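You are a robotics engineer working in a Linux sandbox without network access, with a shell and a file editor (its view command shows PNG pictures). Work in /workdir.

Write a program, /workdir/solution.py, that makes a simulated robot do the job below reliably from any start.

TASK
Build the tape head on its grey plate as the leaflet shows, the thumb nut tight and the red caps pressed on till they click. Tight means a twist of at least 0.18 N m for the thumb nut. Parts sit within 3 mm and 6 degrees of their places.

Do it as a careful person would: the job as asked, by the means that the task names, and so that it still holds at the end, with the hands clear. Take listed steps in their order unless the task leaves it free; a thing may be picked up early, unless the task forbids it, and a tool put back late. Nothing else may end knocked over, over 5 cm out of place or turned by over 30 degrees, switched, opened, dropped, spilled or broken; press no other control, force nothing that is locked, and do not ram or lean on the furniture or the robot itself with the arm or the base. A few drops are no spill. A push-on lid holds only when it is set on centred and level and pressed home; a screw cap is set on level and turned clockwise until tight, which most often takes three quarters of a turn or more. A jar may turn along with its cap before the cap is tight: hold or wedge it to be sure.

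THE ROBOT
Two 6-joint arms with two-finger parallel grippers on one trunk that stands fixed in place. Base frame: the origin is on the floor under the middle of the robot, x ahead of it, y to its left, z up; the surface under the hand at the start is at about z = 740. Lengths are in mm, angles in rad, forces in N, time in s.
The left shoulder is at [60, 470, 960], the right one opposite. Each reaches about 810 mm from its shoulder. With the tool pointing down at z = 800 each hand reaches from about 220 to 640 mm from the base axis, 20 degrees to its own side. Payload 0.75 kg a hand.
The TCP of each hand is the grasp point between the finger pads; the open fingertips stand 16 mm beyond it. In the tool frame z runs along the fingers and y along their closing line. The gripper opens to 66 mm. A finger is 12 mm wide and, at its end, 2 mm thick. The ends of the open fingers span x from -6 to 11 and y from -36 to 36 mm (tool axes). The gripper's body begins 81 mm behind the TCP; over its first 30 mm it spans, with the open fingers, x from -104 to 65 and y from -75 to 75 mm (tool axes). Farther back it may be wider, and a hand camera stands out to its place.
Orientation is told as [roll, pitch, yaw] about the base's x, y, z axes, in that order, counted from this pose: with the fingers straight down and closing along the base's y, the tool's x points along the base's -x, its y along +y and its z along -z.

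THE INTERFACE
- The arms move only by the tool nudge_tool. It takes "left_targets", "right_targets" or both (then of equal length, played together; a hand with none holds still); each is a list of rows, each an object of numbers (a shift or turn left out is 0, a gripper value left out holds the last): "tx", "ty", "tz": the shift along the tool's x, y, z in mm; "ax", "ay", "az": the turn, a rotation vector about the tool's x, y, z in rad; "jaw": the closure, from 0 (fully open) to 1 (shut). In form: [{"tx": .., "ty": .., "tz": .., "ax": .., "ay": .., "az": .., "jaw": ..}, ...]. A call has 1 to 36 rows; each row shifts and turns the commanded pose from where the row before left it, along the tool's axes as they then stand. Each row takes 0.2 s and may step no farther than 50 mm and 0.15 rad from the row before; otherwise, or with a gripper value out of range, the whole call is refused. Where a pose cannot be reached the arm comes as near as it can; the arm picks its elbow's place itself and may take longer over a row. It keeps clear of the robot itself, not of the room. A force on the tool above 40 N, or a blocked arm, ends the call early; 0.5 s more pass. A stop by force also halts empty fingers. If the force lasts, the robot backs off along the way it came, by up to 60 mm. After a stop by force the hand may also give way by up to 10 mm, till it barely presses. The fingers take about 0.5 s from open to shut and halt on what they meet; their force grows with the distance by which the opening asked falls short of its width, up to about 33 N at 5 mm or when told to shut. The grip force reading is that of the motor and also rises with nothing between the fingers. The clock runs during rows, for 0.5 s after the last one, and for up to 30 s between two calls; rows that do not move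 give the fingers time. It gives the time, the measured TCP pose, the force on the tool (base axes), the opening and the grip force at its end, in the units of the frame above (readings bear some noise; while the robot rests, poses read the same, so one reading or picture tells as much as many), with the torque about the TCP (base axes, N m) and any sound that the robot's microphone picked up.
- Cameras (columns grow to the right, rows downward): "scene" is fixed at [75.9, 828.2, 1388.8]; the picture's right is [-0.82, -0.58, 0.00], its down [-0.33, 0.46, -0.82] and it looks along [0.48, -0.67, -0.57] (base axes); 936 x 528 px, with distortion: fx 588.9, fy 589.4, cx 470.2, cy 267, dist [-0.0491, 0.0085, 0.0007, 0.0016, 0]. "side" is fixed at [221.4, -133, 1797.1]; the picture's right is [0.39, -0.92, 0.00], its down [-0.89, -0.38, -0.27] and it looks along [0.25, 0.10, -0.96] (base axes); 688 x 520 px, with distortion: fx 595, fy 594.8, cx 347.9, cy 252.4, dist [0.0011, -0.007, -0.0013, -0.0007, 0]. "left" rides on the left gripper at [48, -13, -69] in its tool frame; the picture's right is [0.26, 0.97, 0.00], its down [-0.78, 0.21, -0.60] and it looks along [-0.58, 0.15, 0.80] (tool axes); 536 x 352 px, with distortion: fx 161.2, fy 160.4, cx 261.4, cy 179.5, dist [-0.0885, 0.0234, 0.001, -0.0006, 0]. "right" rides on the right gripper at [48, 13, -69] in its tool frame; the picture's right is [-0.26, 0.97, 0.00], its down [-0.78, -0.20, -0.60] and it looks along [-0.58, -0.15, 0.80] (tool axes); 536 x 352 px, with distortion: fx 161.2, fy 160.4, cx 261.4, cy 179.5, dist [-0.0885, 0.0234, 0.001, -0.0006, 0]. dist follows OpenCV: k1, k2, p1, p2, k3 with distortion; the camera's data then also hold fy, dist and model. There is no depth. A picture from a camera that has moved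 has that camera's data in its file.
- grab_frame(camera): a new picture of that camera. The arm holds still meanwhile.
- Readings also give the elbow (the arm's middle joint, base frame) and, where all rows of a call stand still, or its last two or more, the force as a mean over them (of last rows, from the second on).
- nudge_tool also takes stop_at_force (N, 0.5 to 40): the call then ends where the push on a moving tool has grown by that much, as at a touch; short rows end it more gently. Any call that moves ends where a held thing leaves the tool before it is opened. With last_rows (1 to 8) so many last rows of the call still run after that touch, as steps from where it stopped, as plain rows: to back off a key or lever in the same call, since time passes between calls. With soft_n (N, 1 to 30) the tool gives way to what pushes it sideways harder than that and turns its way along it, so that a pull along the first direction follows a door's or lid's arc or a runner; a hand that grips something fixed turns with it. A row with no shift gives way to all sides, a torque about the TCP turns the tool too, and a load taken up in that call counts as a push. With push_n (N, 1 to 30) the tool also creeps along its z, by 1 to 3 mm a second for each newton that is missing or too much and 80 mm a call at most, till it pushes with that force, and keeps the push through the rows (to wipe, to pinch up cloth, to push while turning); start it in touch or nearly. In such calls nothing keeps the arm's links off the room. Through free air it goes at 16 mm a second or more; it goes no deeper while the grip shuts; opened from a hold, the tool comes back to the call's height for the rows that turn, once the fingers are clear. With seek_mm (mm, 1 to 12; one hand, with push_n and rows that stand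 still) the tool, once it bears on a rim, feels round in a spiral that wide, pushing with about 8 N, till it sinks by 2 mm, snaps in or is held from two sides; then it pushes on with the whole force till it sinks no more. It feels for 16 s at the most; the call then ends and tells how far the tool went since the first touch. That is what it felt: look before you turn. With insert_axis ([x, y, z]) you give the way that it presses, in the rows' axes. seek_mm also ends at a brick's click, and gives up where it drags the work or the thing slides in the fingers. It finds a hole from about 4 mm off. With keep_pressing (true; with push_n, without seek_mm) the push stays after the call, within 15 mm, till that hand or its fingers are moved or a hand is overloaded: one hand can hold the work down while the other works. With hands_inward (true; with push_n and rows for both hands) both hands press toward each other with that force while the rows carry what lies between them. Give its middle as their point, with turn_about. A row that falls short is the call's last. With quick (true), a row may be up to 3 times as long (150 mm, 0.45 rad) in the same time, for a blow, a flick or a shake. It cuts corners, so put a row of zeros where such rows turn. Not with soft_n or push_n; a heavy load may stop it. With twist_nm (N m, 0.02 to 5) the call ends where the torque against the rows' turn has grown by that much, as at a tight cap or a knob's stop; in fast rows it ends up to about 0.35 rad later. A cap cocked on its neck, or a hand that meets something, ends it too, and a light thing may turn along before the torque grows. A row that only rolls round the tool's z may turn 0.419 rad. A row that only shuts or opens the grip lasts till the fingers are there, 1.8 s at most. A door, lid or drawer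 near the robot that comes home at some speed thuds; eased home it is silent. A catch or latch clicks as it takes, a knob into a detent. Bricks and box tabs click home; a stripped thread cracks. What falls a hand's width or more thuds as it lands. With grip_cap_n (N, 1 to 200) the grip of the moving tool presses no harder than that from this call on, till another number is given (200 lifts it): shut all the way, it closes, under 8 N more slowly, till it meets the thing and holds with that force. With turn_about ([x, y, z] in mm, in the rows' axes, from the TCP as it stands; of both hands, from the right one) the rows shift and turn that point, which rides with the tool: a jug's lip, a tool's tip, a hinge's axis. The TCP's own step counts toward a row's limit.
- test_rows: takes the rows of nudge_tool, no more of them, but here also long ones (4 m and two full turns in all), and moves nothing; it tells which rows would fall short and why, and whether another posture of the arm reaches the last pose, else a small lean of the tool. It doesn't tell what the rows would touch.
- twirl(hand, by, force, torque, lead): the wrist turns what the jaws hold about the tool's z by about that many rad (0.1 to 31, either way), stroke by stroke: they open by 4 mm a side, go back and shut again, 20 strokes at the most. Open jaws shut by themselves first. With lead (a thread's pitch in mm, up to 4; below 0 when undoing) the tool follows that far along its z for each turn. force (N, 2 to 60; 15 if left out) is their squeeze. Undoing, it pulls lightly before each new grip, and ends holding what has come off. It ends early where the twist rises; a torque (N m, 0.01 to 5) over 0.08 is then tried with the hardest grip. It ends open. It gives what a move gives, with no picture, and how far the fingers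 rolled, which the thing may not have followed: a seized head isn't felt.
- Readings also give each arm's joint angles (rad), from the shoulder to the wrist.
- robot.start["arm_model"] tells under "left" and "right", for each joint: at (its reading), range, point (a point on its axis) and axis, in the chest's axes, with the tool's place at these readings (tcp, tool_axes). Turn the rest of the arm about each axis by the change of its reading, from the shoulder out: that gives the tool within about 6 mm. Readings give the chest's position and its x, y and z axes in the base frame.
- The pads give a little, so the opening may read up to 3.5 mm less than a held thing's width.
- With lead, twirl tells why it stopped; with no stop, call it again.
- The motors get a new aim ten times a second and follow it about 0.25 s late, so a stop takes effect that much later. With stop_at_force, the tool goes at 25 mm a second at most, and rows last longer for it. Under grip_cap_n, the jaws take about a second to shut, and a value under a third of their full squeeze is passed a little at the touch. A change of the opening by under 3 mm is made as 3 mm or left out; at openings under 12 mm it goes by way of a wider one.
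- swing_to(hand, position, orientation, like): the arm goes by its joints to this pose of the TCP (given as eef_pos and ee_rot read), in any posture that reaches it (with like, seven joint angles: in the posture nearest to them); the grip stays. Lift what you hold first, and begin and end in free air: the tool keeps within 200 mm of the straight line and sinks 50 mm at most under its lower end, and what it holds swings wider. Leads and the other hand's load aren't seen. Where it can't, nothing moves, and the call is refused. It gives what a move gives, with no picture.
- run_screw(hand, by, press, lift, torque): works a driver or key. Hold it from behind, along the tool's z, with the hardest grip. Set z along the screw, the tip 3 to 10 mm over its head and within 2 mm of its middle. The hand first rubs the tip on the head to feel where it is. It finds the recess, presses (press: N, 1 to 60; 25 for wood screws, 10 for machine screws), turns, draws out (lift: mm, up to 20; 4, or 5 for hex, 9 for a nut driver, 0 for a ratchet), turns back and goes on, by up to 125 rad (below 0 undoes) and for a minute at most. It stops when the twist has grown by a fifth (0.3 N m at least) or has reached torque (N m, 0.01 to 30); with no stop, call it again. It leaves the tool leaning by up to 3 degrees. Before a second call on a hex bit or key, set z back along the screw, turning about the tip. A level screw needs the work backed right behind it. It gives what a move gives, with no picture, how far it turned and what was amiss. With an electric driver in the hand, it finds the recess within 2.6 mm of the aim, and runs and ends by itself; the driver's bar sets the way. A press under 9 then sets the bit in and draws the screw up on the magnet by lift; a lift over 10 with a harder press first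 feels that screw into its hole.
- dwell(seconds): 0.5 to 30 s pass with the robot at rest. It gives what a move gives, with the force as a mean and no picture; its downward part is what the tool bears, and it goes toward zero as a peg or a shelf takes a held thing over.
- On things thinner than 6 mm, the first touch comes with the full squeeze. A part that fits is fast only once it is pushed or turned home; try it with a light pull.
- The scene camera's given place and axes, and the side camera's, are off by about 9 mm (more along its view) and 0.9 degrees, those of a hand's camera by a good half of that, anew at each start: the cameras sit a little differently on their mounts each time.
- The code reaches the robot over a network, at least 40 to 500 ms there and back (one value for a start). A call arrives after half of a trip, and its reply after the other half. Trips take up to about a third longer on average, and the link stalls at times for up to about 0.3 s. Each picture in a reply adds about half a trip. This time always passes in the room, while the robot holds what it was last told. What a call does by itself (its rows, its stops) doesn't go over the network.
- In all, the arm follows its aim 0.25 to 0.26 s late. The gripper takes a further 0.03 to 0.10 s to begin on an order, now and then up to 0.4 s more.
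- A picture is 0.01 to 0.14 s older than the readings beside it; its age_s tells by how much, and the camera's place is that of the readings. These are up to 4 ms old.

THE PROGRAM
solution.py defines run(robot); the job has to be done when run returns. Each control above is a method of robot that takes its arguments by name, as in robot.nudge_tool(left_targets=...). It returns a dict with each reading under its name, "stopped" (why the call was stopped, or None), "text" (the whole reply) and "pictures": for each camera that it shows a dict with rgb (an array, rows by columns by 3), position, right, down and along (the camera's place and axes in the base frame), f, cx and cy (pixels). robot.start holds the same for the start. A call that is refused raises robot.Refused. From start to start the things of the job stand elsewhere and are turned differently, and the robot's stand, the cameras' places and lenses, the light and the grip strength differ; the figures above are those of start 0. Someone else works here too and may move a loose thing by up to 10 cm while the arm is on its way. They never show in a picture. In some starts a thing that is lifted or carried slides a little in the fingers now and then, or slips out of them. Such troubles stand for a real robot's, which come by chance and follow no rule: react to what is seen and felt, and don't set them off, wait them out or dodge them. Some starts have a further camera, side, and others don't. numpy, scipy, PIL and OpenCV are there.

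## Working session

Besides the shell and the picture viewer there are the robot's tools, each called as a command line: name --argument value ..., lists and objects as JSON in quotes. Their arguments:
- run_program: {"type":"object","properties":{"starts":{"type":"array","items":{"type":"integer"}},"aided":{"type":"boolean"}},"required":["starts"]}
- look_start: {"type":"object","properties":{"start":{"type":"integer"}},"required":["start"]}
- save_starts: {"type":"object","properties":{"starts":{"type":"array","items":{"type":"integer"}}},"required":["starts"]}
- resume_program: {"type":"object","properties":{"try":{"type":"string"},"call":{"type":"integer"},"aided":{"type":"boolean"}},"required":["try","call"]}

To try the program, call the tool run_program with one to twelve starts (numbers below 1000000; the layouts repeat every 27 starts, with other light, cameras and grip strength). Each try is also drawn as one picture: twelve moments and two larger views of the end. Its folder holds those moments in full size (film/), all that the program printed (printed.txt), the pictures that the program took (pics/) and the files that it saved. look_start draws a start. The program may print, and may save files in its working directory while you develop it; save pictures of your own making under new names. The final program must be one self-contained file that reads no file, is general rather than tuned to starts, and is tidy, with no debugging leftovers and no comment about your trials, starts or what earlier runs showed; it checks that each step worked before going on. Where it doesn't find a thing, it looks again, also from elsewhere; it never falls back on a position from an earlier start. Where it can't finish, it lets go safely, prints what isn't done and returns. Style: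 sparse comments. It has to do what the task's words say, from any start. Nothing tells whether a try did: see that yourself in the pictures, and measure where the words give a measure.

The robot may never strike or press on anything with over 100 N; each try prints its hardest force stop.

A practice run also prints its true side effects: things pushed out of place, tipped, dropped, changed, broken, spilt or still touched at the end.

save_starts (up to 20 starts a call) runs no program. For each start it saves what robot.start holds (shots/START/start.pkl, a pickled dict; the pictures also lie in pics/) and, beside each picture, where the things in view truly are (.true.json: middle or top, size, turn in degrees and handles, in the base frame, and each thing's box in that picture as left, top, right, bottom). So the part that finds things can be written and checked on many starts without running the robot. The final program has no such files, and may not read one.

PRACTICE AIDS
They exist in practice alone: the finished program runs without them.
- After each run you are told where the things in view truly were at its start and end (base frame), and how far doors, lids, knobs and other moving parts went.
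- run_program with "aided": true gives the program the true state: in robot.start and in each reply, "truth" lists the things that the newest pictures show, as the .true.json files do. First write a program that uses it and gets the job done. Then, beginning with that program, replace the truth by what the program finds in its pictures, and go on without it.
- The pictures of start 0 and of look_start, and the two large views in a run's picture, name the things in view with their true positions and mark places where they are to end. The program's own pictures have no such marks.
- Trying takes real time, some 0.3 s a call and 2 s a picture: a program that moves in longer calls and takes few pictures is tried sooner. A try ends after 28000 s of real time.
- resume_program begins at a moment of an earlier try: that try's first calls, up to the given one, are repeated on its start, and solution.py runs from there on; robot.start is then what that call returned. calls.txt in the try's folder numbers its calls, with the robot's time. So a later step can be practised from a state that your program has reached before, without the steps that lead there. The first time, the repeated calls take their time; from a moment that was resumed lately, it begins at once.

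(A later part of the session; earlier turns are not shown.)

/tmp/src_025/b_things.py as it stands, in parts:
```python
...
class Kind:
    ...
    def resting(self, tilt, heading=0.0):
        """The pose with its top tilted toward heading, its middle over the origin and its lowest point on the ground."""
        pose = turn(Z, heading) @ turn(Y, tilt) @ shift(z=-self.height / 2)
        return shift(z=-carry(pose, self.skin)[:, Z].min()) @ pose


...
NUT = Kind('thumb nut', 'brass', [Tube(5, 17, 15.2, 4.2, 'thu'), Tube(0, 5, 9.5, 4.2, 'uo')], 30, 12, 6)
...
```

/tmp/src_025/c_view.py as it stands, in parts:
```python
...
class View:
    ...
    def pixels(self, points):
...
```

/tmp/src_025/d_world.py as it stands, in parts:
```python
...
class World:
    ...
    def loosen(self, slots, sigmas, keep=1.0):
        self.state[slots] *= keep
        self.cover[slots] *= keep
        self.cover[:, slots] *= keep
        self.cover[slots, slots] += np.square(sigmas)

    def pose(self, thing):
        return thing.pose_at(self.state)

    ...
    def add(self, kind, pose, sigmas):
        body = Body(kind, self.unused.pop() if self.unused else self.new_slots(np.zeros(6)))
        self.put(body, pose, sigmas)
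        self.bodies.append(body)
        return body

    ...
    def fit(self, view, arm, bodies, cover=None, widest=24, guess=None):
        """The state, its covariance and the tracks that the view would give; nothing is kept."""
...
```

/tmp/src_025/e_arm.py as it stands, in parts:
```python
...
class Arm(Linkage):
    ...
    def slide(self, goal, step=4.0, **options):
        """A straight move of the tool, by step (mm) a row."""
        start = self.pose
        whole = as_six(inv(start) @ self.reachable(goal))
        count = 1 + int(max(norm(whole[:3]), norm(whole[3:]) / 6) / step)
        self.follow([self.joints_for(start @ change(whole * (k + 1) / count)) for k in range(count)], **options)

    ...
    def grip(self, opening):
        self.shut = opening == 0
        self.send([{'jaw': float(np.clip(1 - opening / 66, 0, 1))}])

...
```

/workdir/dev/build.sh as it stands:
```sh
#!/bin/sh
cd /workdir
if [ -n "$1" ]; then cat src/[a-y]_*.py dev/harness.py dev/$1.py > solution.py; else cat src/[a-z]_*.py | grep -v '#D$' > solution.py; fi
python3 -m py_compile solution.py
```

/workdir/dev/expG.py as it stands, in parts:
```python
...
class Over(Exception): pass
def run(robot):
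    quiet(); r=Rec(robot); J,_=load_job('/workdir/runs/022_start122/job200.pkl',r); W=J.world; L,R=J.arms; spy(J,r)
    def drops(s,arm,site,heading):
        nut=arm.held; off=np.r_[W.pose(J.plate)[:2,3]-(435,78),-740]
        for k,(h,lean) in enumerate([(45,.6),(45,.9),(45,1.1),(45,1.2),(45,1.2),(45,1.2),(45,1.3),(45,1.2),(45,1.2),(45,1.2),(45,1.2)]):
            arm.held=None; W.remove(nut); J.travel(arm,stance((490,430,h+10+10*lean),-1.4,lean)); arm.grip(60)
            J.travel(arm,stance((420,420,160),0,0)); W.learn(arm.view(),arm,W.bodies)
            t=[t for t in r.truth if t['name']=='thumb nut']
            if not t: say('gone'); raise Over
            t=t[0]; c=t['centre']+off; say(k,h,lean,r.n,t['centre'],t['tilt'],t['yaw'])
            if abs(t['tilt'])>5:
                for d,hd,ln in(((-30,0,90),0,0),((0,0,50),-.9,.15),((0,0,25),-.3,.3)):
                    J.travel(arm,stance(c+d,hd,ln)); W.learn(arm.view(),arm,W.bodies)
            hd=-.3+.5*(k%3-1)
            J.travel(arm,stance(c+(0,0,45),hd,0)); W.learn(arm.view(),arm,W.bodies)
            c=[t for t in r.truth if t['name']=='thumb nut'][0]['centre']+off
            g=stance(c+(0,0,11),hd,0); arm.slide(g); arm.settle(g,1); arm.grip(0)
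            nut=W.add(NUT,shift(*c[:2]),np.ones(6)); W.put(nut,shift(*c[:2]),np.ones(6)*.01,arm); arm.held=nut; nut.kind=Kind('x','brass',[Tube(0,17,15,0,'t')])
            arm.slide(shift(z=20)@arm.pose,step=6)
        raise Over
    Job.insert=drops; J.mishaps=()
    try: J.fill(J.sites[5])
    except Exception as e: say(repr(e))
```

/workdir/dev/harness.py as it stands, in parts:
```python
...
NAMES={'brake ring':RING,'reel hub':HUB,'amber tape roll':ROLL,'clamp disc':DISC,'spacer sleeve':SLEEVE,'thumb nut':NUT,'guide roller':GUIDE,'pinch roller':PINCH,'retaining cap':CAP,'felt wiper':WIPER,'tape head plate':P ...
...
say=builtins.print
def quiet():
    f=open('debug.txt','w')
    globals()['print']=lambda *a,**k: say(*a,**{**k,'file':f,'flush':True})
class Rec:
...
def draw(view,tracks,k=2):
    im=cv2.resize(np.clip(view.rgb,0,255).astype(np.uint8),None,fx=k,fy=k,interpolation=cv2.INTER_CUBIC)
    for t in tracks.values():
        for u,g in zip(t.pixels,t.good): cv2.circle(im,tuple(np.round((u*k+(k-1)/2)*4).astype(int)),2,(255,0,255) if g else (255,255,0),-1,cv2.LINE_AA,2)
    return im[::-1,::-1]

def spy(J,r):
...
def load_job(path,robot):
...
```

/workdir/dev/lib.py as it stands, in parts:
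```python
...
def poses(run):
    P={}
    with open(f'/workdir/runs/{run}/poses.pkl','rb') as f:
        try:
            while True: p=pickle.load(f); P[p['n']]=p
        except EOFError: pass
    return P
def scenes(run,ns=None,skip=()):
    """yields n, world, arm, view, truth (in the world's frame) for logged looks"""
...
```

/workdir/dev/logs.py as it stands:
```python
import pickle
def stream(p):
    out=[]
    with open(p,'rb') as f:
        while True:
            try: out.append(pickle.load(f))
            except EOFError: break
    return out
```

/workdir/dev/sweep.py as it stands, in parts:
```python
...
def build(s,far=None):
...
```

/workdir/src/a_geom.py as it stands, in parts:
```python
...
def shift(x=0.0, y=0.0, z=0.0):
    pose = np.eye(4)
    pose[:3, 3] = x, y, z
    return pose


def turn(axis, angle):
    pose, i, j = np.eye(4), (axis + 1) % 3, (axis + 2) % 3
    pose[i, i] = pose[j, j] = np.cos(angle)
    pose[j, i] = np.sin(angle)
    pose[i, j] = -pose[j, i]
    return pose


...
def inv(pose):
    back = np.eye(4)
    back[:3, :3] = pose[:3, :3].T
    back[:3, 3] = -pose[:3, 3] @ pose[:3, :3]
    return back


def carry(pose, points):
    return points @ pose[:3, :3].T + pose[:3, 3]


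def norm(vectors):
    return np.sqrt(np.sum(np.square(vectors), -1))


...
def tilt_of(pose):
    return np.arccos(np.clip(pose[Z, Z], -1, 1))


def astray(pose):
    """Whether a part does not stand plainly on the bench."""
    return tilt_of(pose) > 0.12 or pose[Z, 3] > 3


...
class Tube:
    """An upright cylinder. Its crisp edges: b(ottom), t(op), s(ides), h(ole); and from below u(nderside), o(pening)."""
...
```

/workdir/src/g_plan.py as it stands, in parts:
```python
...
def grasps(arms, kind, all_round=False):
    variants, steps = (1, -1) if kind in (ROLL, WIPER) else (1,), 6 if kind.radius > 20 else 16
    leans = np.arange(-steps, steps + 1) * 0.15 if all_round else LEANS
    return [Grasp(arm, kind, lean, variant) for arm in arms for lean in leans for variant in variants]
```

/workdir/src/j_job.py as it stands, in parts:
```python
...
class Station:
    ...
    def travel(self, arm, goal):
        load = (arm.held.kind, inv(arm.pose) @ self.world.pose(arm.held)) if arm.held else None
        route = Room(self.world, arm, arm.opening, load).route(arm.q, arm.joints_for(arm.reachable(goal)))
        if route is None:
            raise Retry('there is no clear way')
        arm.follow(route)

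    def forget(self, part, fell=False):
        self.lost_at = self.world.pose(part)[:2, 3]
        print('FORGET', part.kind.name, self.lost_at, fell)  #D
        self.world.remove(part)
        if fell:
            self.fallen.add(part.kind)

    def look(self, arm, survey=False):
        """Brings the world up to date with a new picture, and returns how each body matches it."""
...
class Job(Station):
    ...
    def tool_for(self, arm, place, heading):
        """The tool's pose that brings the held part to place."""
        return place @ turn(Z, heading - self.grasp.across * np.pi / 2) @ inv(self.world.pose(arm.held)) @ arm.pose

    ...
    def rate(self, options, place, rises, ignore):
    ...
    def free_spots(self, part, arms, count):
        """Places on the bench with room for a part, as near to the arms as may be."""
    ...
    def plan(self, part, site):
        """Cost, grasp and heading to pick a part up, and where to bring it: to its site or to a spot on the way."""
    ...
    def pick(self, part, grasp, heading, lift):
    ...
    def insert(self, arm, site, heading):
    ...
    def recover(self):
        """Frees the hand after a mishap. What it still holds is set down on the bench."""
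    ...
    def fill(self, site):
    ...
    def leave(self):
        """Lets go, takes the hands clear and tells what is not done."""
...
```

run_program --starts '[124,128]' --aided true

```text
start 124: the program ran to its end; ended at 1123 s after 634 calls; force stops 0; side effects: none; picture: runs/026_start124/film.png
truly, at the start (base frame, mm): brake ring middle [334.0, 474.0, 745.0], turned -14.0 degrees; reel hub middle [356.0, 308.0, 757.0], turned 13.0 degrees; amber tape roll middle [537.0, 431.0, 755.0], turned 45.0 degrees; clamp disc middle [597.0, -218.0, 748.0], turned -128.0 degrees; spacer sleeve middle [486.0, -94.0, 746.0], turned 164.0 degrees; guide roller middle [305.0, -216.0, 759.0], turned 151.0 degrees; pinch roller middle [331.0, -108.0, 759.0], turned 113.0 degrees; guide roller middle [395.0, -141.0, 759.0], turned 168.0 degrees; felt wiper middle [425.0, -221.0, 763.0], turned 41.0 degrees; thumb nut middle [496.0, -235.0, 748.0], turned 56.0 degrees; retaining cap middle [313.0, 103.0, 747.0], turned 25.0 degrees; retaining cap middle [325.0, -29.0, 747.0], turned 46.0 degrees; retaining cap middle [502.0, -336.0, 747.0], turned 134.0 degrees; tape head plate middle [435.0, 78.0, 789.0], turned -90.0 degrees; red lead middle [333.0, -450.0, 743.0]; red plug middle [219.0, -434.0, 746.0], turned -90.0 degrees
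truly, at the end (base frame, mm): brake ring middle [435.0, 138.0, 759.0], turned -56.0 degrees; reel hub middle [435.0, 138.0, 781.0], turned 1.0 degrees; amber tape roll middle [435.0, 139.0, 783.0], turned 5.0 degrees; clamp disc middle [435.0, 138.0, 806.0], turned -140.0 degrees; spacer sleeve middle [435.0, 138.0, 820.0], turned 135.0 degrees; guide roller middle [471.0, -20.0, 783.0], turned 107.0 degrees; pinch roller middle [399.0, 26.0, 783.0], turned 142.0 degrees; guide roller middle [477.0, 51.0, 783.0], turned -131.0 degrees; felt wiper middle [395.0, -25.0, 777.0], turned 90.0 degrees; thumb nut middle [435.0, 138.0, 834.0], turned 49.0 degrees; retaining cap middle [477.0, 50.0, 810.0], turned 18.0 degrees; retaining cap middle [399.0, 26.0, 810.0], turned 54.0 degrees; retaining cap middle [471.0, -20.0, 810.0], turned 141.0 degrees; red plug middle [219.0, -434.0, 746.0], turned -90.0 degrees; red lead middle [333.0, -450.0, 743.0]; red plug middle [219.0, -466.0, 746.0], turned -90.0 degrees
[]

start 128: the program ran to its end; ended at 1162 s after 673 calls; force stops 0; side effects: none; picture: runs/026_start128/film.png
truly, at the start (base frame, mm): brake ring middle [418.0, 511.0, 745.0], turned -103.0 degrees; reel hub middle [431.0, 363.0, 757.0], turned 12.0 degrees; amber tape roll middle [645.0, 454.0, 755.0], turned 78.0 degrees; clamp disc middle [609.0, -201.0, 748.0], turned 108.0 degrees; spacer sleeve middle [357.0, -263.0, 746.0], turned -130.0 degrees; guide roller middle [371.0, -9.0, 759.0], turned 175.0 degrees; pinch roller middle [412.0, -72.0, 759.0], turned -39.0 degrees; guide roller middle [519.0, -154.0, 759.0], turned 172.0 degrees; felt wiper middle [344.0, 197.0, 763.0], turned 23.0 degrees; thumb nut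 middle [449.0, -148.0, 748.0], turned 16.0 degrees; retaining cap middle [435.0, -195.0, 747.0], turned 85.0 degrees; retaining cap middle [397.0, -182.0, 747.0], turned 138.0 degrees; retaining cap middle [404.0, -316.0, 747.0], turned -177.0 degrees; tape head plate middle [485.0, 128.0, 789.0], turned -90.0 degrees; leaflet middle [658.0, 128.0, 883.0], turned -91.0 degrees; red plug middle [269.0, -384.0, 746.0], turned -90.0 degrees
truly, at the end (base frame, mm): brake ring middle [485.0, 188.0, 759.0], turned -142.0 degrees; reel hub middle [485.0, 188.0, 781.0], turned -9.0 degrees; amber tape roll middle [486.0, 188.0, 783.0], turned 10.0 degrees; clamp disc middle [485.0, 189.0, 806.0], turned 174.0 degrees; spacer sleeve middle [485.0, 188.0, 820.0], turned -109.0 degrees; guide roller middle [527.0, 100.0, 783.0], turned -160.0 degrees; pinch roller middle [449.0, 76.0, 783.0], turned -27.0 degrees; guide roller middle [521.0, 30.0, 783.0], turned -129.0 degrees; felt wiper middle [445.0, 25.0, 777.0], turned -90.0 degrees; thumb nut middle [485.0, 188.0, 834.0], turned 39.0 degrees; retaining cap middle [527.0, 100.0, 810.0], turned 136.0 degrees; retaining cap middle [449.0, 76.0, 810.0], turned -170.0 degrees; retaining cap middle [521.0, 30.0, 810.0], turned -108.0 degrees; red plug middle [269.0, -416.0, 746.0], turned -90.0 degrees; red plug middle [269.0, -384.0, 746.0], turned -90.0 degrees; purple plug middle [269.0, -449.0, 746.0], turned -90.0 degrees
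[]
```

```bash
cd /workdir && for s in 124 128; do echo == $s; grep -E "heard|TROUBLE|EARLY|TUMBLED|FORGET|ONPIN|SLID|BLOCKED" runs/026_start$s/debug.txt | cut -c1-200 | head -30; grep -c restart runs/026_start$s/debug.txt; grep -E "PLAN thumb|CHECKPOINT.*(thumb|hub|roll$)" runs/026_start$s/debug.txt | cut -c1-160; done; grep CHECKPOINT runs/026_start128/debug.txt | head -7
```

```text
== 124
FORGET thumb nut [ 490.21 -245.86] False
TROUBLE Retry('it is not where it was')
BLOCKED
   <513 nudge_tool> heard: snap
   <547 nudge_tool> heard: snap
BLOCKED
   <594 nudge_tool> heard: snap
0
CHECKPOINT 60 reel hub t 125.2 49.4
CHECKPOINT 205 thumb nut t 255.6 375.7
PLAN thumb nut 1.5 right 0.15 False 0.48048856071428037 (array([316.2,  20. ]), np.float64(0.0)) 0.9390306552580338
PLAN thumb nut 1.8 right 0.0 False 0.7561570737284056 (array([316.2,  20. ]), np.float64(0.0)) 0.9390306552580338
PLAN thumb nut 0.0 left 0.15 False -1.9920592119431846 None -0.7196488662563237
== 128
EARLY 66.66167187128941
FORGET reel hub [434.86 363.07] False
TROUBLE Retry('it is not where it was')
SLID
   <550 nudge_tool> heard: snap
SLID
   <603 nudge_tool> heard: snap
   <635 nudge_tool> heard: snap
SLID
0
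CHECKPOINT 60 reel hub t 117.2 49.1
CHECKPOINT 257 thumb nut t 446.4 393.7
PLAN thumb nut 1.9 right 0.15 False 0.6958226655961115 (array([355.2,  50. ]), np.float64(0.0)) 1.204471313594039
PLAN thumb nut 0.0 left 0.15 False -2.1565737487042322 None -0.572405444385763
CHECKPOINT 21 brake ring t 53.5 49.1
CHECKPOINT 60 reel hub t 117.2 49.1
CHECKPOINT 107 tape roll t 189.8 49.1
CHECKPOINT 140 clamp disc t 242.1 49.1
CHECKPOINT 197 spacer sleeve t 343.4 290.4
CHECKPOINT 257 thumb nut t 446.4 393.7
CHECKPOINT 402 pinch roller t 707.5 499.2
```

```bash
cd /workdir && cat > dev/drop.py <<'E'
"""drop.py RUN CALL SITE 'queue': builds a resume program with induced drops"""
import sys,os
run,n,site,queue=sys.argv[1:5]
open('/workdir/dev/expH.py','w').write(f'''N0={n}
def run(robot):
    quiet(); r=Rec(robot); J,_=load_job('/workdir/runs/{run}/job{n}.pkl',r); W=J.world; L,R=J.arms; spy(J,r)
    Q={queue}; insert=Job.insert; plan=Job.plan; pick=Job.pick; site=J.sites[{site}]
    class Next(Exception): pass
    def tell(tag):
        t=[t for t in r.truth or [] if NAMES.get(t['name']) is site.kind]
        say(r.n,tag,[(x['centre'],x['tilt']) for x in t],flush=True)
    def myplan(s,part,site):
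        p=W.pose(part)
        if Q and Q[0][0]=='tilt' and (Q[0][2] or not astray(p)):
            tilt=Q.pop(0)[1]; picks=dict(s.rate(grasps([L],part.kind,True),p,(0,45),[part])) or dict(s.rate(grasps([R],part.kind,True),p,(0,45),[part]))
            places=[spot@part.kind.resting(tilt,k*np.pi/4) for spot in s.free_spots(part,{{g.arm for g in picks}},4) for k in range(8)]
            plans=[(picks[g][0]+c,g,picks[g][1],pl,h) for pl in places for g,(c,h) in s.rate(picks,pl,(0,45),[part])]
            say('== tilt',tilt,len(plans))
            if plans: s.fallen.add(part.kind); return min(plans,key=lambda x:x[0])
        return plan(s,part,site)
    def mypick(s,part,g,h,lift):
        p=W.pose(part); tell('pick %s lean %.2f tilt %.0f mid %s'%(g.arm.name,g.lean,np.degrees(tilt_of(p)),(carry(p,np.array([0,0,part.kind.height/2]))+(0,0,740)).round()))
        return pick(s,part,g,h,lift)
    def myinsert(s,arm,site,heading):
        if not Q or Q[0][0]!='drop': return insert(s,arm,site,heading)
        _,at,lean=Q.pop(0); place=W.pose(s.plate)@shift(*at)@turn(Z,heading)@turn(Y,-lean)@turn(Z,-heading); say('== drop',at,lean)
        s.travel(arm,shift(z=25)@s.tool_for(arm,place,heading)); s.look(arm); arm.slide(s.tool_for(arm,place,heading))
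        arm.grip(min(66,s.grasp.opening+6)); s.forget(arm.held,True); arm.held=None
        raise Next
    Job.insert=myinsert; Job.plan=myplan; Job.pick=mypick
    try:
        while True:
            try: J.fill(site); break
            except Next:
                try: J.recover()
                except J.mishaps as e: say('in recover',repr(e))
                tell('after')
    except (Lost,*J.mishaps) as t: say('Stopped',t)
    J.leave()
''')
os.system('sh /workdir/dev/build.sh expH')
E
python3 dev/drop.py 026_start128 257 5 "[('drop',(-71,10,25),0),('drop',(0,-15,35),0),('drop',(-28,60,95),0),('tilt',1.57,False),('tilt',2.8,True)]"
```

```text
(no output)
```

resume_program --try "026_start128" --call 257 --aided true

```text
start 128: the program ran to its end; ended at 1046 s after 250 calls; force stops 0; side effects: none; picture: runs/027_start128/film.png
truly, at the start (base frame, mm): brake ring middle [418.0, 511.0, 745.0], turned -103.0 degrees; reel hub middle [431.0, 363.0, 757.0], turned 12.0 degrees; amber tape roll middle [645.0, 454.0, 755.0], turned 78.0 degrees; clamp disc middle [609.0, -201.0, 748.0], turned 108.0 degrees; spacer sleeve middle [357.0, -263.0, 746.0], turned -130.0 degrees; guide roller middle [371.0, -9.0, 759.0], turned 175.0 degrees; pinch roller middle [412.0, -72.0, 759.0], turned -39.0 degrees; guide roller middle [519.0, -154.0, 759.0], turned 172.0 degrees; felt wiper middle [344.0, 197.0, 763.0], turned 23.0 degrees; thumb nut middle [449.0, -148.0, 748.0], turned 16.0 degrees; retaining cap middle [435.0, -195.0, 747.0], turned 85.0 degrees; retaining cap middle [397.0, -182.0, 747.0], turned 138.0 degrees; retaining cap middle [404.0, -316.0, 747.0], turned -177.0 degrees; tape head plate middle [485.0, 128.0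, 789.0], turned -90.0 degrees; leaflet middle [658.0, 128.0, 883.0], turned -91.0 degrees; red plug middle [269.0, -384.0, 746.0], turned -90.0 degrees
truly, at the end (base frame, mm): brake ring middle [485.0, 188.0, 759.0], turned -143.0 degrees; reel hub middle [485.0, 188.0, 781.0], turned -10.0 degrees; amber tape roll middle [487.0, 189.0, 783.0], turned 9.0 degrees; clamp disc middle [485.0, 188.0, 806.0], turned 173.0 degrees; spacer sleeve middle [485.0, 188.0, 820.0], turned -110.0 degrees; guide roller middle [371.0, -9.0, 759.0], turned 175.0 degrees; pinch roller middle [412.0, -72.0, 759.0], turned -39.0 degrees; guide roller middle [519.0, -154.0, 759.0], turned 172.0 degrees; felt wiper middle [344.0, 197.0, 763.0], turned 23.0 degrees; thumb nut middle [354.0, 43.0, 755.0], turned 147.0 degrees; retaining cap middle [435.0, -195.0, 747.0], turned 85.0 degrees; retaining cap middle [397.0, -182.0, 747.0], turned 138.0 degrees; retaining cap middle [404.0, -316.0, 747.0], turned -177.0 degrees; red plug middle [269.0, -416.0, 746.0], turned -90.0 degrees; red plug middle [269.0, -384.0, 746.0], turned -90.0 degrees; purple plug middle [269.0, -449.0, 746.0], turned -90.0 degrees
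257 pick right lean 0.15 tilt 0 mid [ 446. -148.  748.] [([449.0, -148.0, 748.0], 0)]
282 pick left lean 0.15 tilt 0 mid [355.  50. 749.] [([356.0, 49.0, 748.0], 0)]
== drop (-71, 10, 25) 0
300 after [([400.0, 138.0, 755.0], 90)]
303 pick left lean 0.30 tilt 20 mid [395. 139. 754.] [([400.0, 138.0, 755.0], 90)]
329 pick left lean 0.15 tilt 18 mid [364.  61. 755.] [([367.0, 55.0, 755.0], 90)]
352 pick left lean -0.30 tilt 28 mid [362.  46. 752.] [([367.0, 49.0, 755.0], 90)]
363 pick left lean -0.15 tilt 12 mid [363.  46. 748.] [([367.0, 49.0, 755.0], 90)]
371 pick left lean 0.00 tilt 10 mid [363.  47. 749.] [([367.0, 49.0, 755.0], 90)]
390 pick left lean 0.45 tilt 17 mid [364.  50. 751.] [([367.0, 49.0, 755.0], 90)]
423 pick left lean 0.30 tilt 15 mid [363.  48. 752.] [([367.0, 49.0, 755.0], 90)]
436 pick left lean 0.15 tilt 12 mid [362.  48. 754.] [([367.0, 49.0, 755.0], 90)]
456 pick left lean 0.60 tilt 34 mid [364. 279. 749.] [([359.0, 49.0, 755.0], 90)]
469 pick left lean 0.00 tilt 16 mid [357.  48. 752.] [([359.0, 49.0, 755.0], 90)]
487 pick left lean 0.75 tilt 32 mid [369. 276. 748.] [([354.0, 43.0, 755.0], 90)]
500 pick left lean 0.45 tilt 31 mid [366. 279. 748.] [([354.0, 43.0, 755.0], 90)]
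Stopped thumb nut: it is not where it was
```

```bash
cd /workdir && grep -E "TROUBLE|TUMBLED|FORGET|ONPIN" runs/027_start128/debug.txt | cut -c1-150 | head -24; cat dev/crop.py; grep -E "^(299|30[0-9]) look" runs/027_start128/debug.txt | cut -c1-200
```

```text
FORGET thumb nut [409.91 133.62] True
ONPIN None
TUMBLED thumb nut [390.48 138.94  13.11] tilt 1.27
FORGET thumb nut [390.48 138.94] False
ONPIN None
TUMBLED thumb nut [392.52 137.73   6.28] tilt 0.34
TROUBLE Retry('it is held askew')
FORGET thumb nut [357.88  56.54] False
ONPIN None
TUMBLED thumb nut [366.19  59.28   5.08] tilt 0.21
FORGET thumb nut [366.19  59.28] False
ONPIN None
TUMBLED thumb nut [365.18  63.19   6.48] tilt 0.32
FORGET thumb nut [356.61  60.39] False
ONPIN None
TUMBLED thumb nut [361.15  41.87   4.78] tilt 0.49
FORGET thumb nut [360.35  41.09] False
ONPIN None
TUMBLED thumb nut [374.56  55.44  16.74] tilt 1.64
TROUBLE Retry('it is not where it was')
FORGET thumb nut [374.54  55.22] False
ONPIN None
TUMBLED thumb nut [362.02  44.55   0.12] tilt 0.21
FORGET thumb nut [359.91  44.16] False
"""crop.py RUN NAME n n n ...: zoomed crops round a thing"""
import sys; sys.path.insert(0,'/workdir/dev')
from lib import *
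run,name=sys.argv[1:3]; ns=[int(x) for x in sys.argv[3:]]
P={}
with open(f'/workdir/runs/{run}/poses.pkl','rb') as f:
    try:
        while True: p=pickle.load(f); P[p['n']]=p
    except EOFError: pass
tiles=[]
with open(f'/workdir/runs/{run}/log.pkl','rb') as f:
    for i in range(max(ns)+1):
        n,k,r=pickle.load(f)
        if i not in ns: continue
        pic=r['pictures'][k['camera']]; V=View(pic); t=[t for t in r['truth'] if name in t['name']]
        if not t: say(i,'not in view'); continue
        pl=[b[2] for b in P[i]['bodies'] if b[1]=='plate'][0]; tp=[x for x in r['truth'] if x['name']=='tape head plate']
        off=np.r_[pl[:2,3]-tp[0]['centre'][:2],0] if tp else 0
        t=min(t,key=lambda t:norm(np.array(t['centre'])-[0,0,740]-P[i]['tool'][:3,3]))
        c=carry(inv(P[i]['camera']),np.array(t['centre'])-[0,0,740]+off); u=V.pixels(c); h=int(max(20,161*max(t['size'])*1.1/c[2]))
        im=cv2.getRectSubPix(np.asarray(pic['rgb']),(2*h,2*h),tuple(map(float,u)))[::-1,::-1,::-1]
        im=cv2.resize(im,(320,320),interpolation=cv2.INTER_CUBIC); cv2.putText(im,f"{i} tilt {t['tilt']}",(4,18),0,.6,(255,255,255),2); tiles.append(im); say(i,t)
while len(tiles)%4: tiles.append(np.zeros_like(tiles[0]))
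cv2.imwrite('/tmp/m.png',np.vstack([np.hstack(tiles[i:i+4]) for i in range(0,len(tiles),4)]))
300 look left [-0.16  0.23  0.11 -0.35  0.62  1.21] plate:159/0.80 leaflet:64/0.46 wall:6/0.90 wiper:18/1.00 roller:51/1.00 roller:12/1.00 roll:79/0.41 disc:64/0.63 hub:47/0.97
303 look left [ 0.58 -0.04  0.01  1.01  0.06 -0.26] plate:210/0.79 leaflet:58/0.52 wall:4/0.81 wiper:24/0.78 roller:17/0.92 roll:92/0.23 disc:48/0.87 hub:51/0.78
306 look left [-0.18  0.25  0.01 -0.91  1.84 -0.94] plate:133/0.65 leaflet:5/1.00 wiper:96/0.92 roller:62/1.00 roller:52/0.93 roll:48/0.31 sleeve:12/0.40 disc:46/0.93 hub:24/1.00 nut:32/0.87
309 look left [-0.18 -0.09  0.04  1.79  0.92  0.7 ] plate:109/0.66 leaflet:0/0.00 wiper:112/0.81 roller:25/1.00 roll:48/0.24 sleeve:1/0.00 disc:54/0.83 hub:26/0.40 nut:37/0.48
```

```bash
cd /workdir && cat > dev/crop.py <<'E'
"""crop.py RUN NAME n n n ...: zoomed crops round a thing"""
import sys; sys.path.insert(0,'/workdir/dev')
from lib import *
run,name=sys.argv[1:3]; tiles=[]
for n,W,A,V,T in scenes(run,set(map(int,sys.argv[3:]))):
    t=[t for t in T if name in t['name']]
    if not t: say(n,'not in view'); continue
    t=min(t,key=lambda t:norm(t['c']-A.tool0[:3,3])); c=carry(inv(A.cam0),t['c']); u=V.pixels(c); h=int(max(20,161*max(t['size'])*1.1/c[2]))
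    im=cv2.getRectSubPix(np.clip(V.rgb,0,255).astype(np.uint8),(2*h,2*h),tuple(map(float,u)))[::-1,::-1,::-1]
    im=cv2.resize(im,(320,320),interpolation=cv2.INTER_CUBIC); cv2.putText(im,f"{n} tilt {t['tilt']}",(4,18),0,.6,(255,255,255),2); tiles.append(im)
while len(tiles)%4: tiles.append(np.zeros_like(tiles[0]))
cv2.imwrite('/tmp/m.png',np.vstack([np.hstack(tiles[i:i+4]) for i in range(0,len(tiles),4)]))
E
L=$(grep -E "^[0-9]+ look" runs/027_start128/debug.txt | cut -d' ' -f1 | awk '$1>=300 && $1<365' | tr '\n' ' '); echo $L; python3 dev/crop.py 027_start128 nut 300 303 306 309 326 329 349 352
```

```text
300 303 306 309 315 317 319 326 329 332 335 340 342 349 352 355 358 360 363
```

View /tmp/m.png

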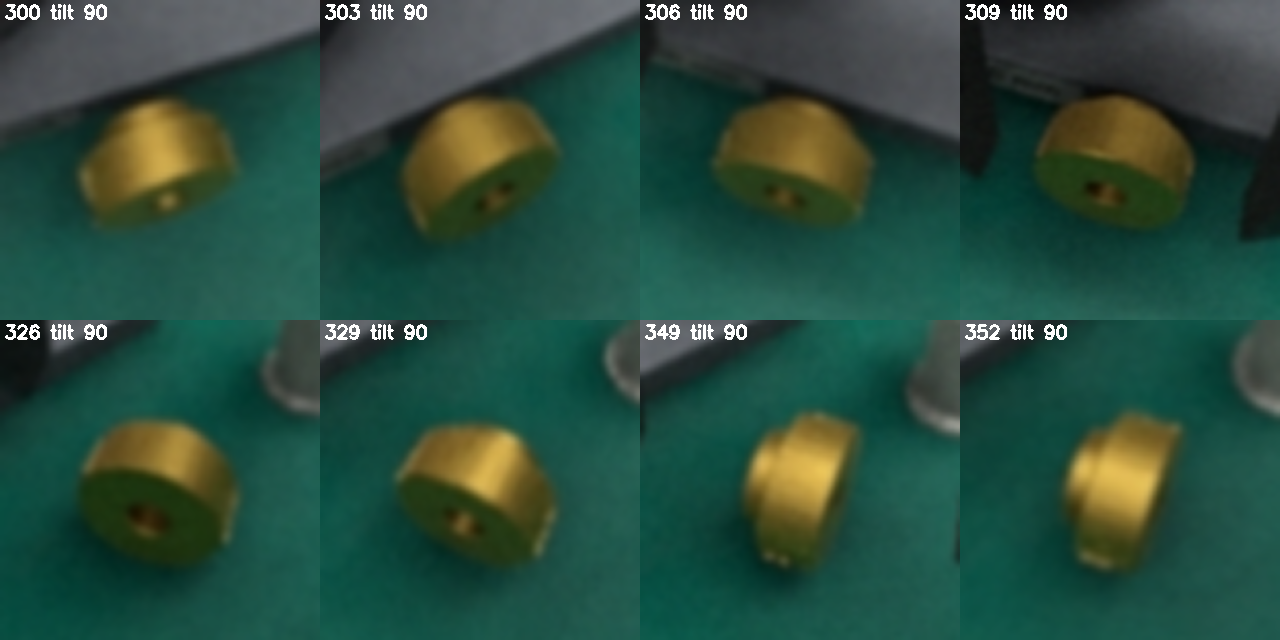

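```bash
cd /workdir && cat > dev/t55.py <<'E'
import sys; sys.path.insert(0,'/workdir/dev')
from lib import *
run=sys.argv[1]; tiles=[]
for n,W,A,V,T in scenes(run,set(map(int,sys.argv[2:]))):
    t=[t for t in T if 'nut' in t['name']][0]; c=carry(inv(A.cam0),t['c']); u=V.pixels(c); h=int(max(20,161*33/c[2]))
    some=V.rgb[::3,::3].reshape(-1,3); most,least=some.max(1),some.min(1); neutral=some[(most>70)&(most<245)&(least>.7*most)]; cast=np.median(neutral/neutral.mean(1,keepdims=True),0)
    H,S,Vv=cv2.split(cv2.cvtColor(V.rgb/np.float32(cast),cv2.COLOR_RGB2HSV)); b=(H>130)&(H<195)&(S>.4)&(Vv>40); Vv=Vv/np.percentile(Vv[b],60)
    cut=lambda im: cv2.getRectSubPix(im,(2*h,2*h),tuple(map(float,u)))[::-1,::-1]
    m=cut(((H>85)&(H<130)).astype(np.float32))>.9
    say(n,m.sum(),'hue',np.percentile(cut(H)[m],[10,50,90]).round(),'sat',np.percentile(cut(S)[m],[10,50,90]),'val',np.percentile(cut(Vv)[m],[10,50,90]),'| whole image hue 85-130 px',((H>85)&(H<130)&(S>.4)&(Vv>.2)).sum())
    tiles.append(cv2.resize((cut(V.tints['brass'])*255).astype(np.uint8),(240,240)))
cv2.imwrite('/tmp/m.png',np.vstack([np.hstack(tiles[i:i+4]) for i in range(0,len(tiles),4)]))
E
python3 dev/t55.py 027_start128 300 303 306 309 326 329 349 352
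```

```text
300 68 hue [ 91. 101. 122.] sat [0.36 0.44 0.51] val [0.6  0.64 0.68] | whole image hue 85-130 px 51
303 152 hue [ 91.  96. 103.] sat [0.51 0.58 0.61] val [0.53 0.56 0.59] | whole image hue 85-130 px 223
306 126 hue [ 91.  96. 105.] sat [0.48 0.55 0.58] val [0.53 0.56 0.6 ] | whole image hue 85-130 px 178
309 638 hue [ 92.  98. 118.] sat [0.11 0.62 0.66] val [0.19 0.5  0.52] | whole image hue 85-130 px 584
326 456 hue [ 93.  97. 116.] sat [0.1  0.69 0.72] val [0.56 0.61 0.77] | whole image hue 85-130 px 475
329 245 hue [ 90.  94. 115.] sat [0.09 0.6  0.64] val [0.55 0.59 0.76] | whole image hue 85-130 px 241
349 188 hue [ 95. 112. 124.] sat [0.07 0.09 0.43] val [0.63 0.76 0.88] | whole image hue 85-130 px 47
352 75 hue [106. 114. 120.] sat [0.07 0.08 0.09] val [0.71 0.8  0.84] | whole image hue 85-130 px 25
```

```bash
cd /workdir && cp /tmp/m.png /tmp/mask.png && python3 dev/t53.py 027_start128 "thumb nut" 300 303 306 309 326 329 349 352 && python3 -c "
import cv2,numpy as np
a=cv2.imread('/tmp/m.png'); b=cv2.resize(cv2.imread('/tmp/mask.png'),(640,320)); cv2.imwrite('/tmp/m.png',np.vstack([a,np.hstack([b,0*b])]))"; awk '/FORGET thumb nut \[390.48/,/TUMBLED/' runs/027_start128/debug.txt | cut -c1-100 | head -50
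```

```text
300 true tilt 90 found 73 dir -2 centre err [-1.91 -1.35  1.45] 24/45 0.74 0.9s
303 true tilt 90 found 20 dir 23 centre err [-5.07  0.95 -0.71] 45/65 0.81 0.8s
306 true tilt 90 found 68 dir -36 centre err [-0.3  -5.45  1.99] 37/65 0.65 0.9s
309 true tilt 90 found 8 dir -8 centre err [-3.74  0.8  -2.38] 33/65 0.90 0.9s
326 true tilt 90 found 12 dir 171 centre err [-3.1   4.91 -1.47] 36/65 0.90 0.8s
329 true tilt 90 found 18 dir -113 centre err [-3.59  6.05 -0.43] 36/65 0.86 0.9s
349 true tilt 90 found 27 dir 58 centre err [-2.09 -5.08 -6.99] 24/65 0.74 0.7s
352 true tilt 90 found 40 dir 68 centre err [-6.51 -2.12 -0.63] 32/65 0.80 0.7s
FORGET thumb nut [390.48 138.94] False
303 look left [ 0.58 -0.04  0.01  1.01  0.06 -0.26] plate:210/0.79 leaflet:58/0.52 wall:4/0.81 wiper
ONPIN None
   try thumb nut [399.   138.99   0.  ] 33 0.87 0 14.0
   try thumb nut [392.69 135.99   3.7 ] 32 0.84 15 19.0
   try thumb nut [393.66 133.65   3.7 ] 32 0.90 2 21.0
   try thumb nut [402.   129.68   3.7 ] 35 0.42 -50 19.0
   try thumb nut [407.34 133.65   3.7 ] 66 0.35 -37 23.0
   try thumb nut [408.31 138.99   3.7 ] 52 0.25 -47 26.0
   try thumb nut [404.34 144.33   3.7 ] 34 0.24 -55 19.0
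   try thumb nut [399.  145.3   3.7] 32 0.50 -55 19.0
   try thumb nut [396.66 141.33   3.7 ] 28 0.62 -40 21.0
   try thumb nut [389.9  135.99   7.42] 23 0.67 -22 43.0
   try thumb nut [394.69 128.68   7.42] 28 0.66 -42 40.0
   try thumb nut [402.   123.9    7.42] 31 0.14 -62 46.0
   try thumb nut [415.31 125.68   7.42] 43 0.22 -70 51.0
   try thumb nut [420.1  138.99   7.42] 39 0.27 -57 47.0
   try thumb nut [409.31 146.31   7.42] 30 0.19 -57 45.0
   try thumb nut [399.   145.09   7.42] 27 0.39 -55 36.0
   try thumb nut [394.69 140.31   7.42] 22 0.36 -57 42.0
   try thumb nut [388.08 135.99  12.36] 17 0.70 0 71.0
   try thumb nut [393.4  127.39  12.36] 21 0.03 -72 65.0
   try thumb nut [402.   122.07  12.36] 26 0.32 -62 70.0
   try thumb nut [419.6  124.39  12.36] 28 0.18 -75 74.0
   try thumb nut [421.92 138.99  12.36] 27 0.29 -42 75.0
   try thumb nut [396.   143.92  12.36] 50 0.60 0 69.0
   try thumb nut [390.4  138.6   12.36] 31 0.29 -79 73.0
   try thumb nut [384.5  135.99  15.69] 32 0.52 0 88.0
   try thumb nut [392.99 126.99  15.69] 30 0.21 -69 90.0
   try thumb nut [411.   124.5   15.69] 11 0.36 -55 97.0
   try thumb nut [420.01 123.99  15.69] 23 0.32 -32 91.0
   try thumb nut [422.5  135.99  15.69] 23 0.52 -22 90.0
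   try thumb nut [411.01 145.    15.69] 39 0.15 -70 94.0
   try thumb nut [392.99 145.    15.69] 36 0.53 -57 97.0
   try thumb nut [393.11 137.64   5.22] 32 0.87 20 20.0
   try thumb nut [398.71 139.5   22.22] 58 0.54 -39 160.0
   try thumb nut [399.95 139.91  26.  ] 57 0.52 -37 160.0
TUMBLED thumb nut [392.52 137.73   6.28] tilt 0.34
```

View /tmp/m.png

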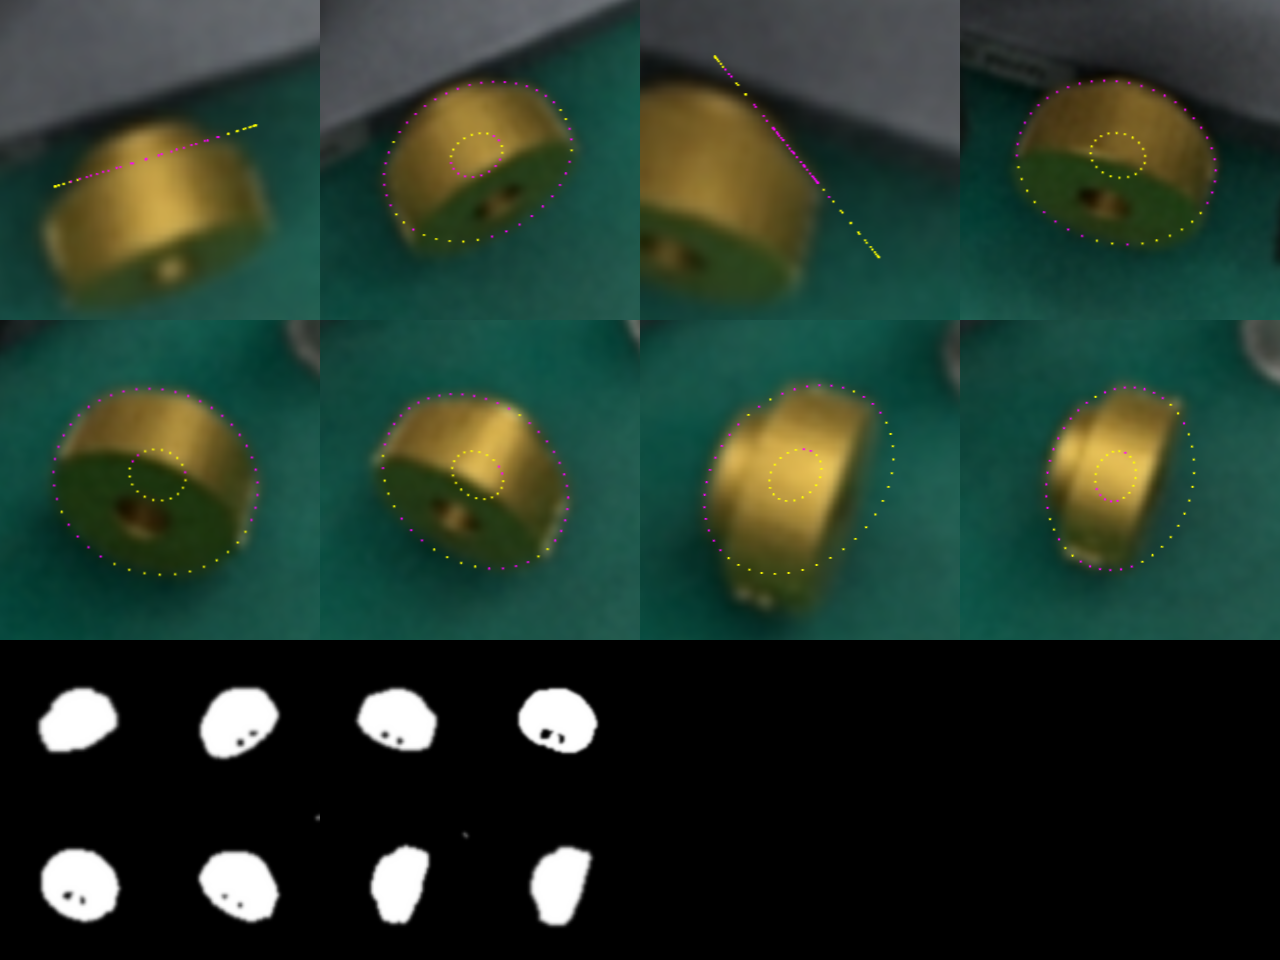

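```bash
cd /workdir && cat > dev/t56.py <<'E'
"""full nut outline on logged looks (pose as the run believed)"""
import sys; sys.path.insert(0,'/workdir/dev')
from lib import *
import lib; lib.print=lambda *a,**k:None
FULL=[Tube(5,17,15.2,4.2,'btsh'),Tube(0,5,9.5,4.2,'bso')]
tiles=[]
for run in sys.argv[1:]:
    P=poses(run); ns=[n for n,p in P.items() if any(b[1]=='thumb nut' and norm(b[2][:3,3]-p['tool'][:3,3])<150 for b in p['bodies'])]
    ns=ns[:14:2]+ns[14:15]
    for n,W,A,V,T in scenes(run,set(ns)):
        b=[b for b in W.bodies if b.kind is NUT][0]; old=NUT.solids; NUT.solids=FULL
        W.loosen(b.slots,(.5,.5,.3,5,5,0)); b.parent=None
        tr=W.fit(V,A,[b],widest=2)[2]; NUT.solids=old
        if b not in tr: continue
        k=tr[b]; z=int(min(8,max(2,200/np.ptp(k.pixels,axis=0).max()))); im=draw(V,tr,z); u=(np.array([V.columns,V.rows])-k.pixels.mean(0))*z
        im=cv2.getRectSubPix(np.ascontiguousarray(im[...,::-1]),(240,240),tuple(map(float,u))); cv2.putText(im,'%d %s %.2f'%(n,b.how,k.match),(3,15),0,.5,(255,255,255),1); tiles.append(im)
while len(tiles)%6: tiles.append(np.zeros_like(tiles[0]))
cv2.imwrite('/tmp/m.png',np.vstack([np.hstack(tiles[i:i+6]) for i in range(0,len(tiles),6)]))
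E
python3 dev/t56.py 026_start124 022_start121 022_start126
```

```text
(no output)
```

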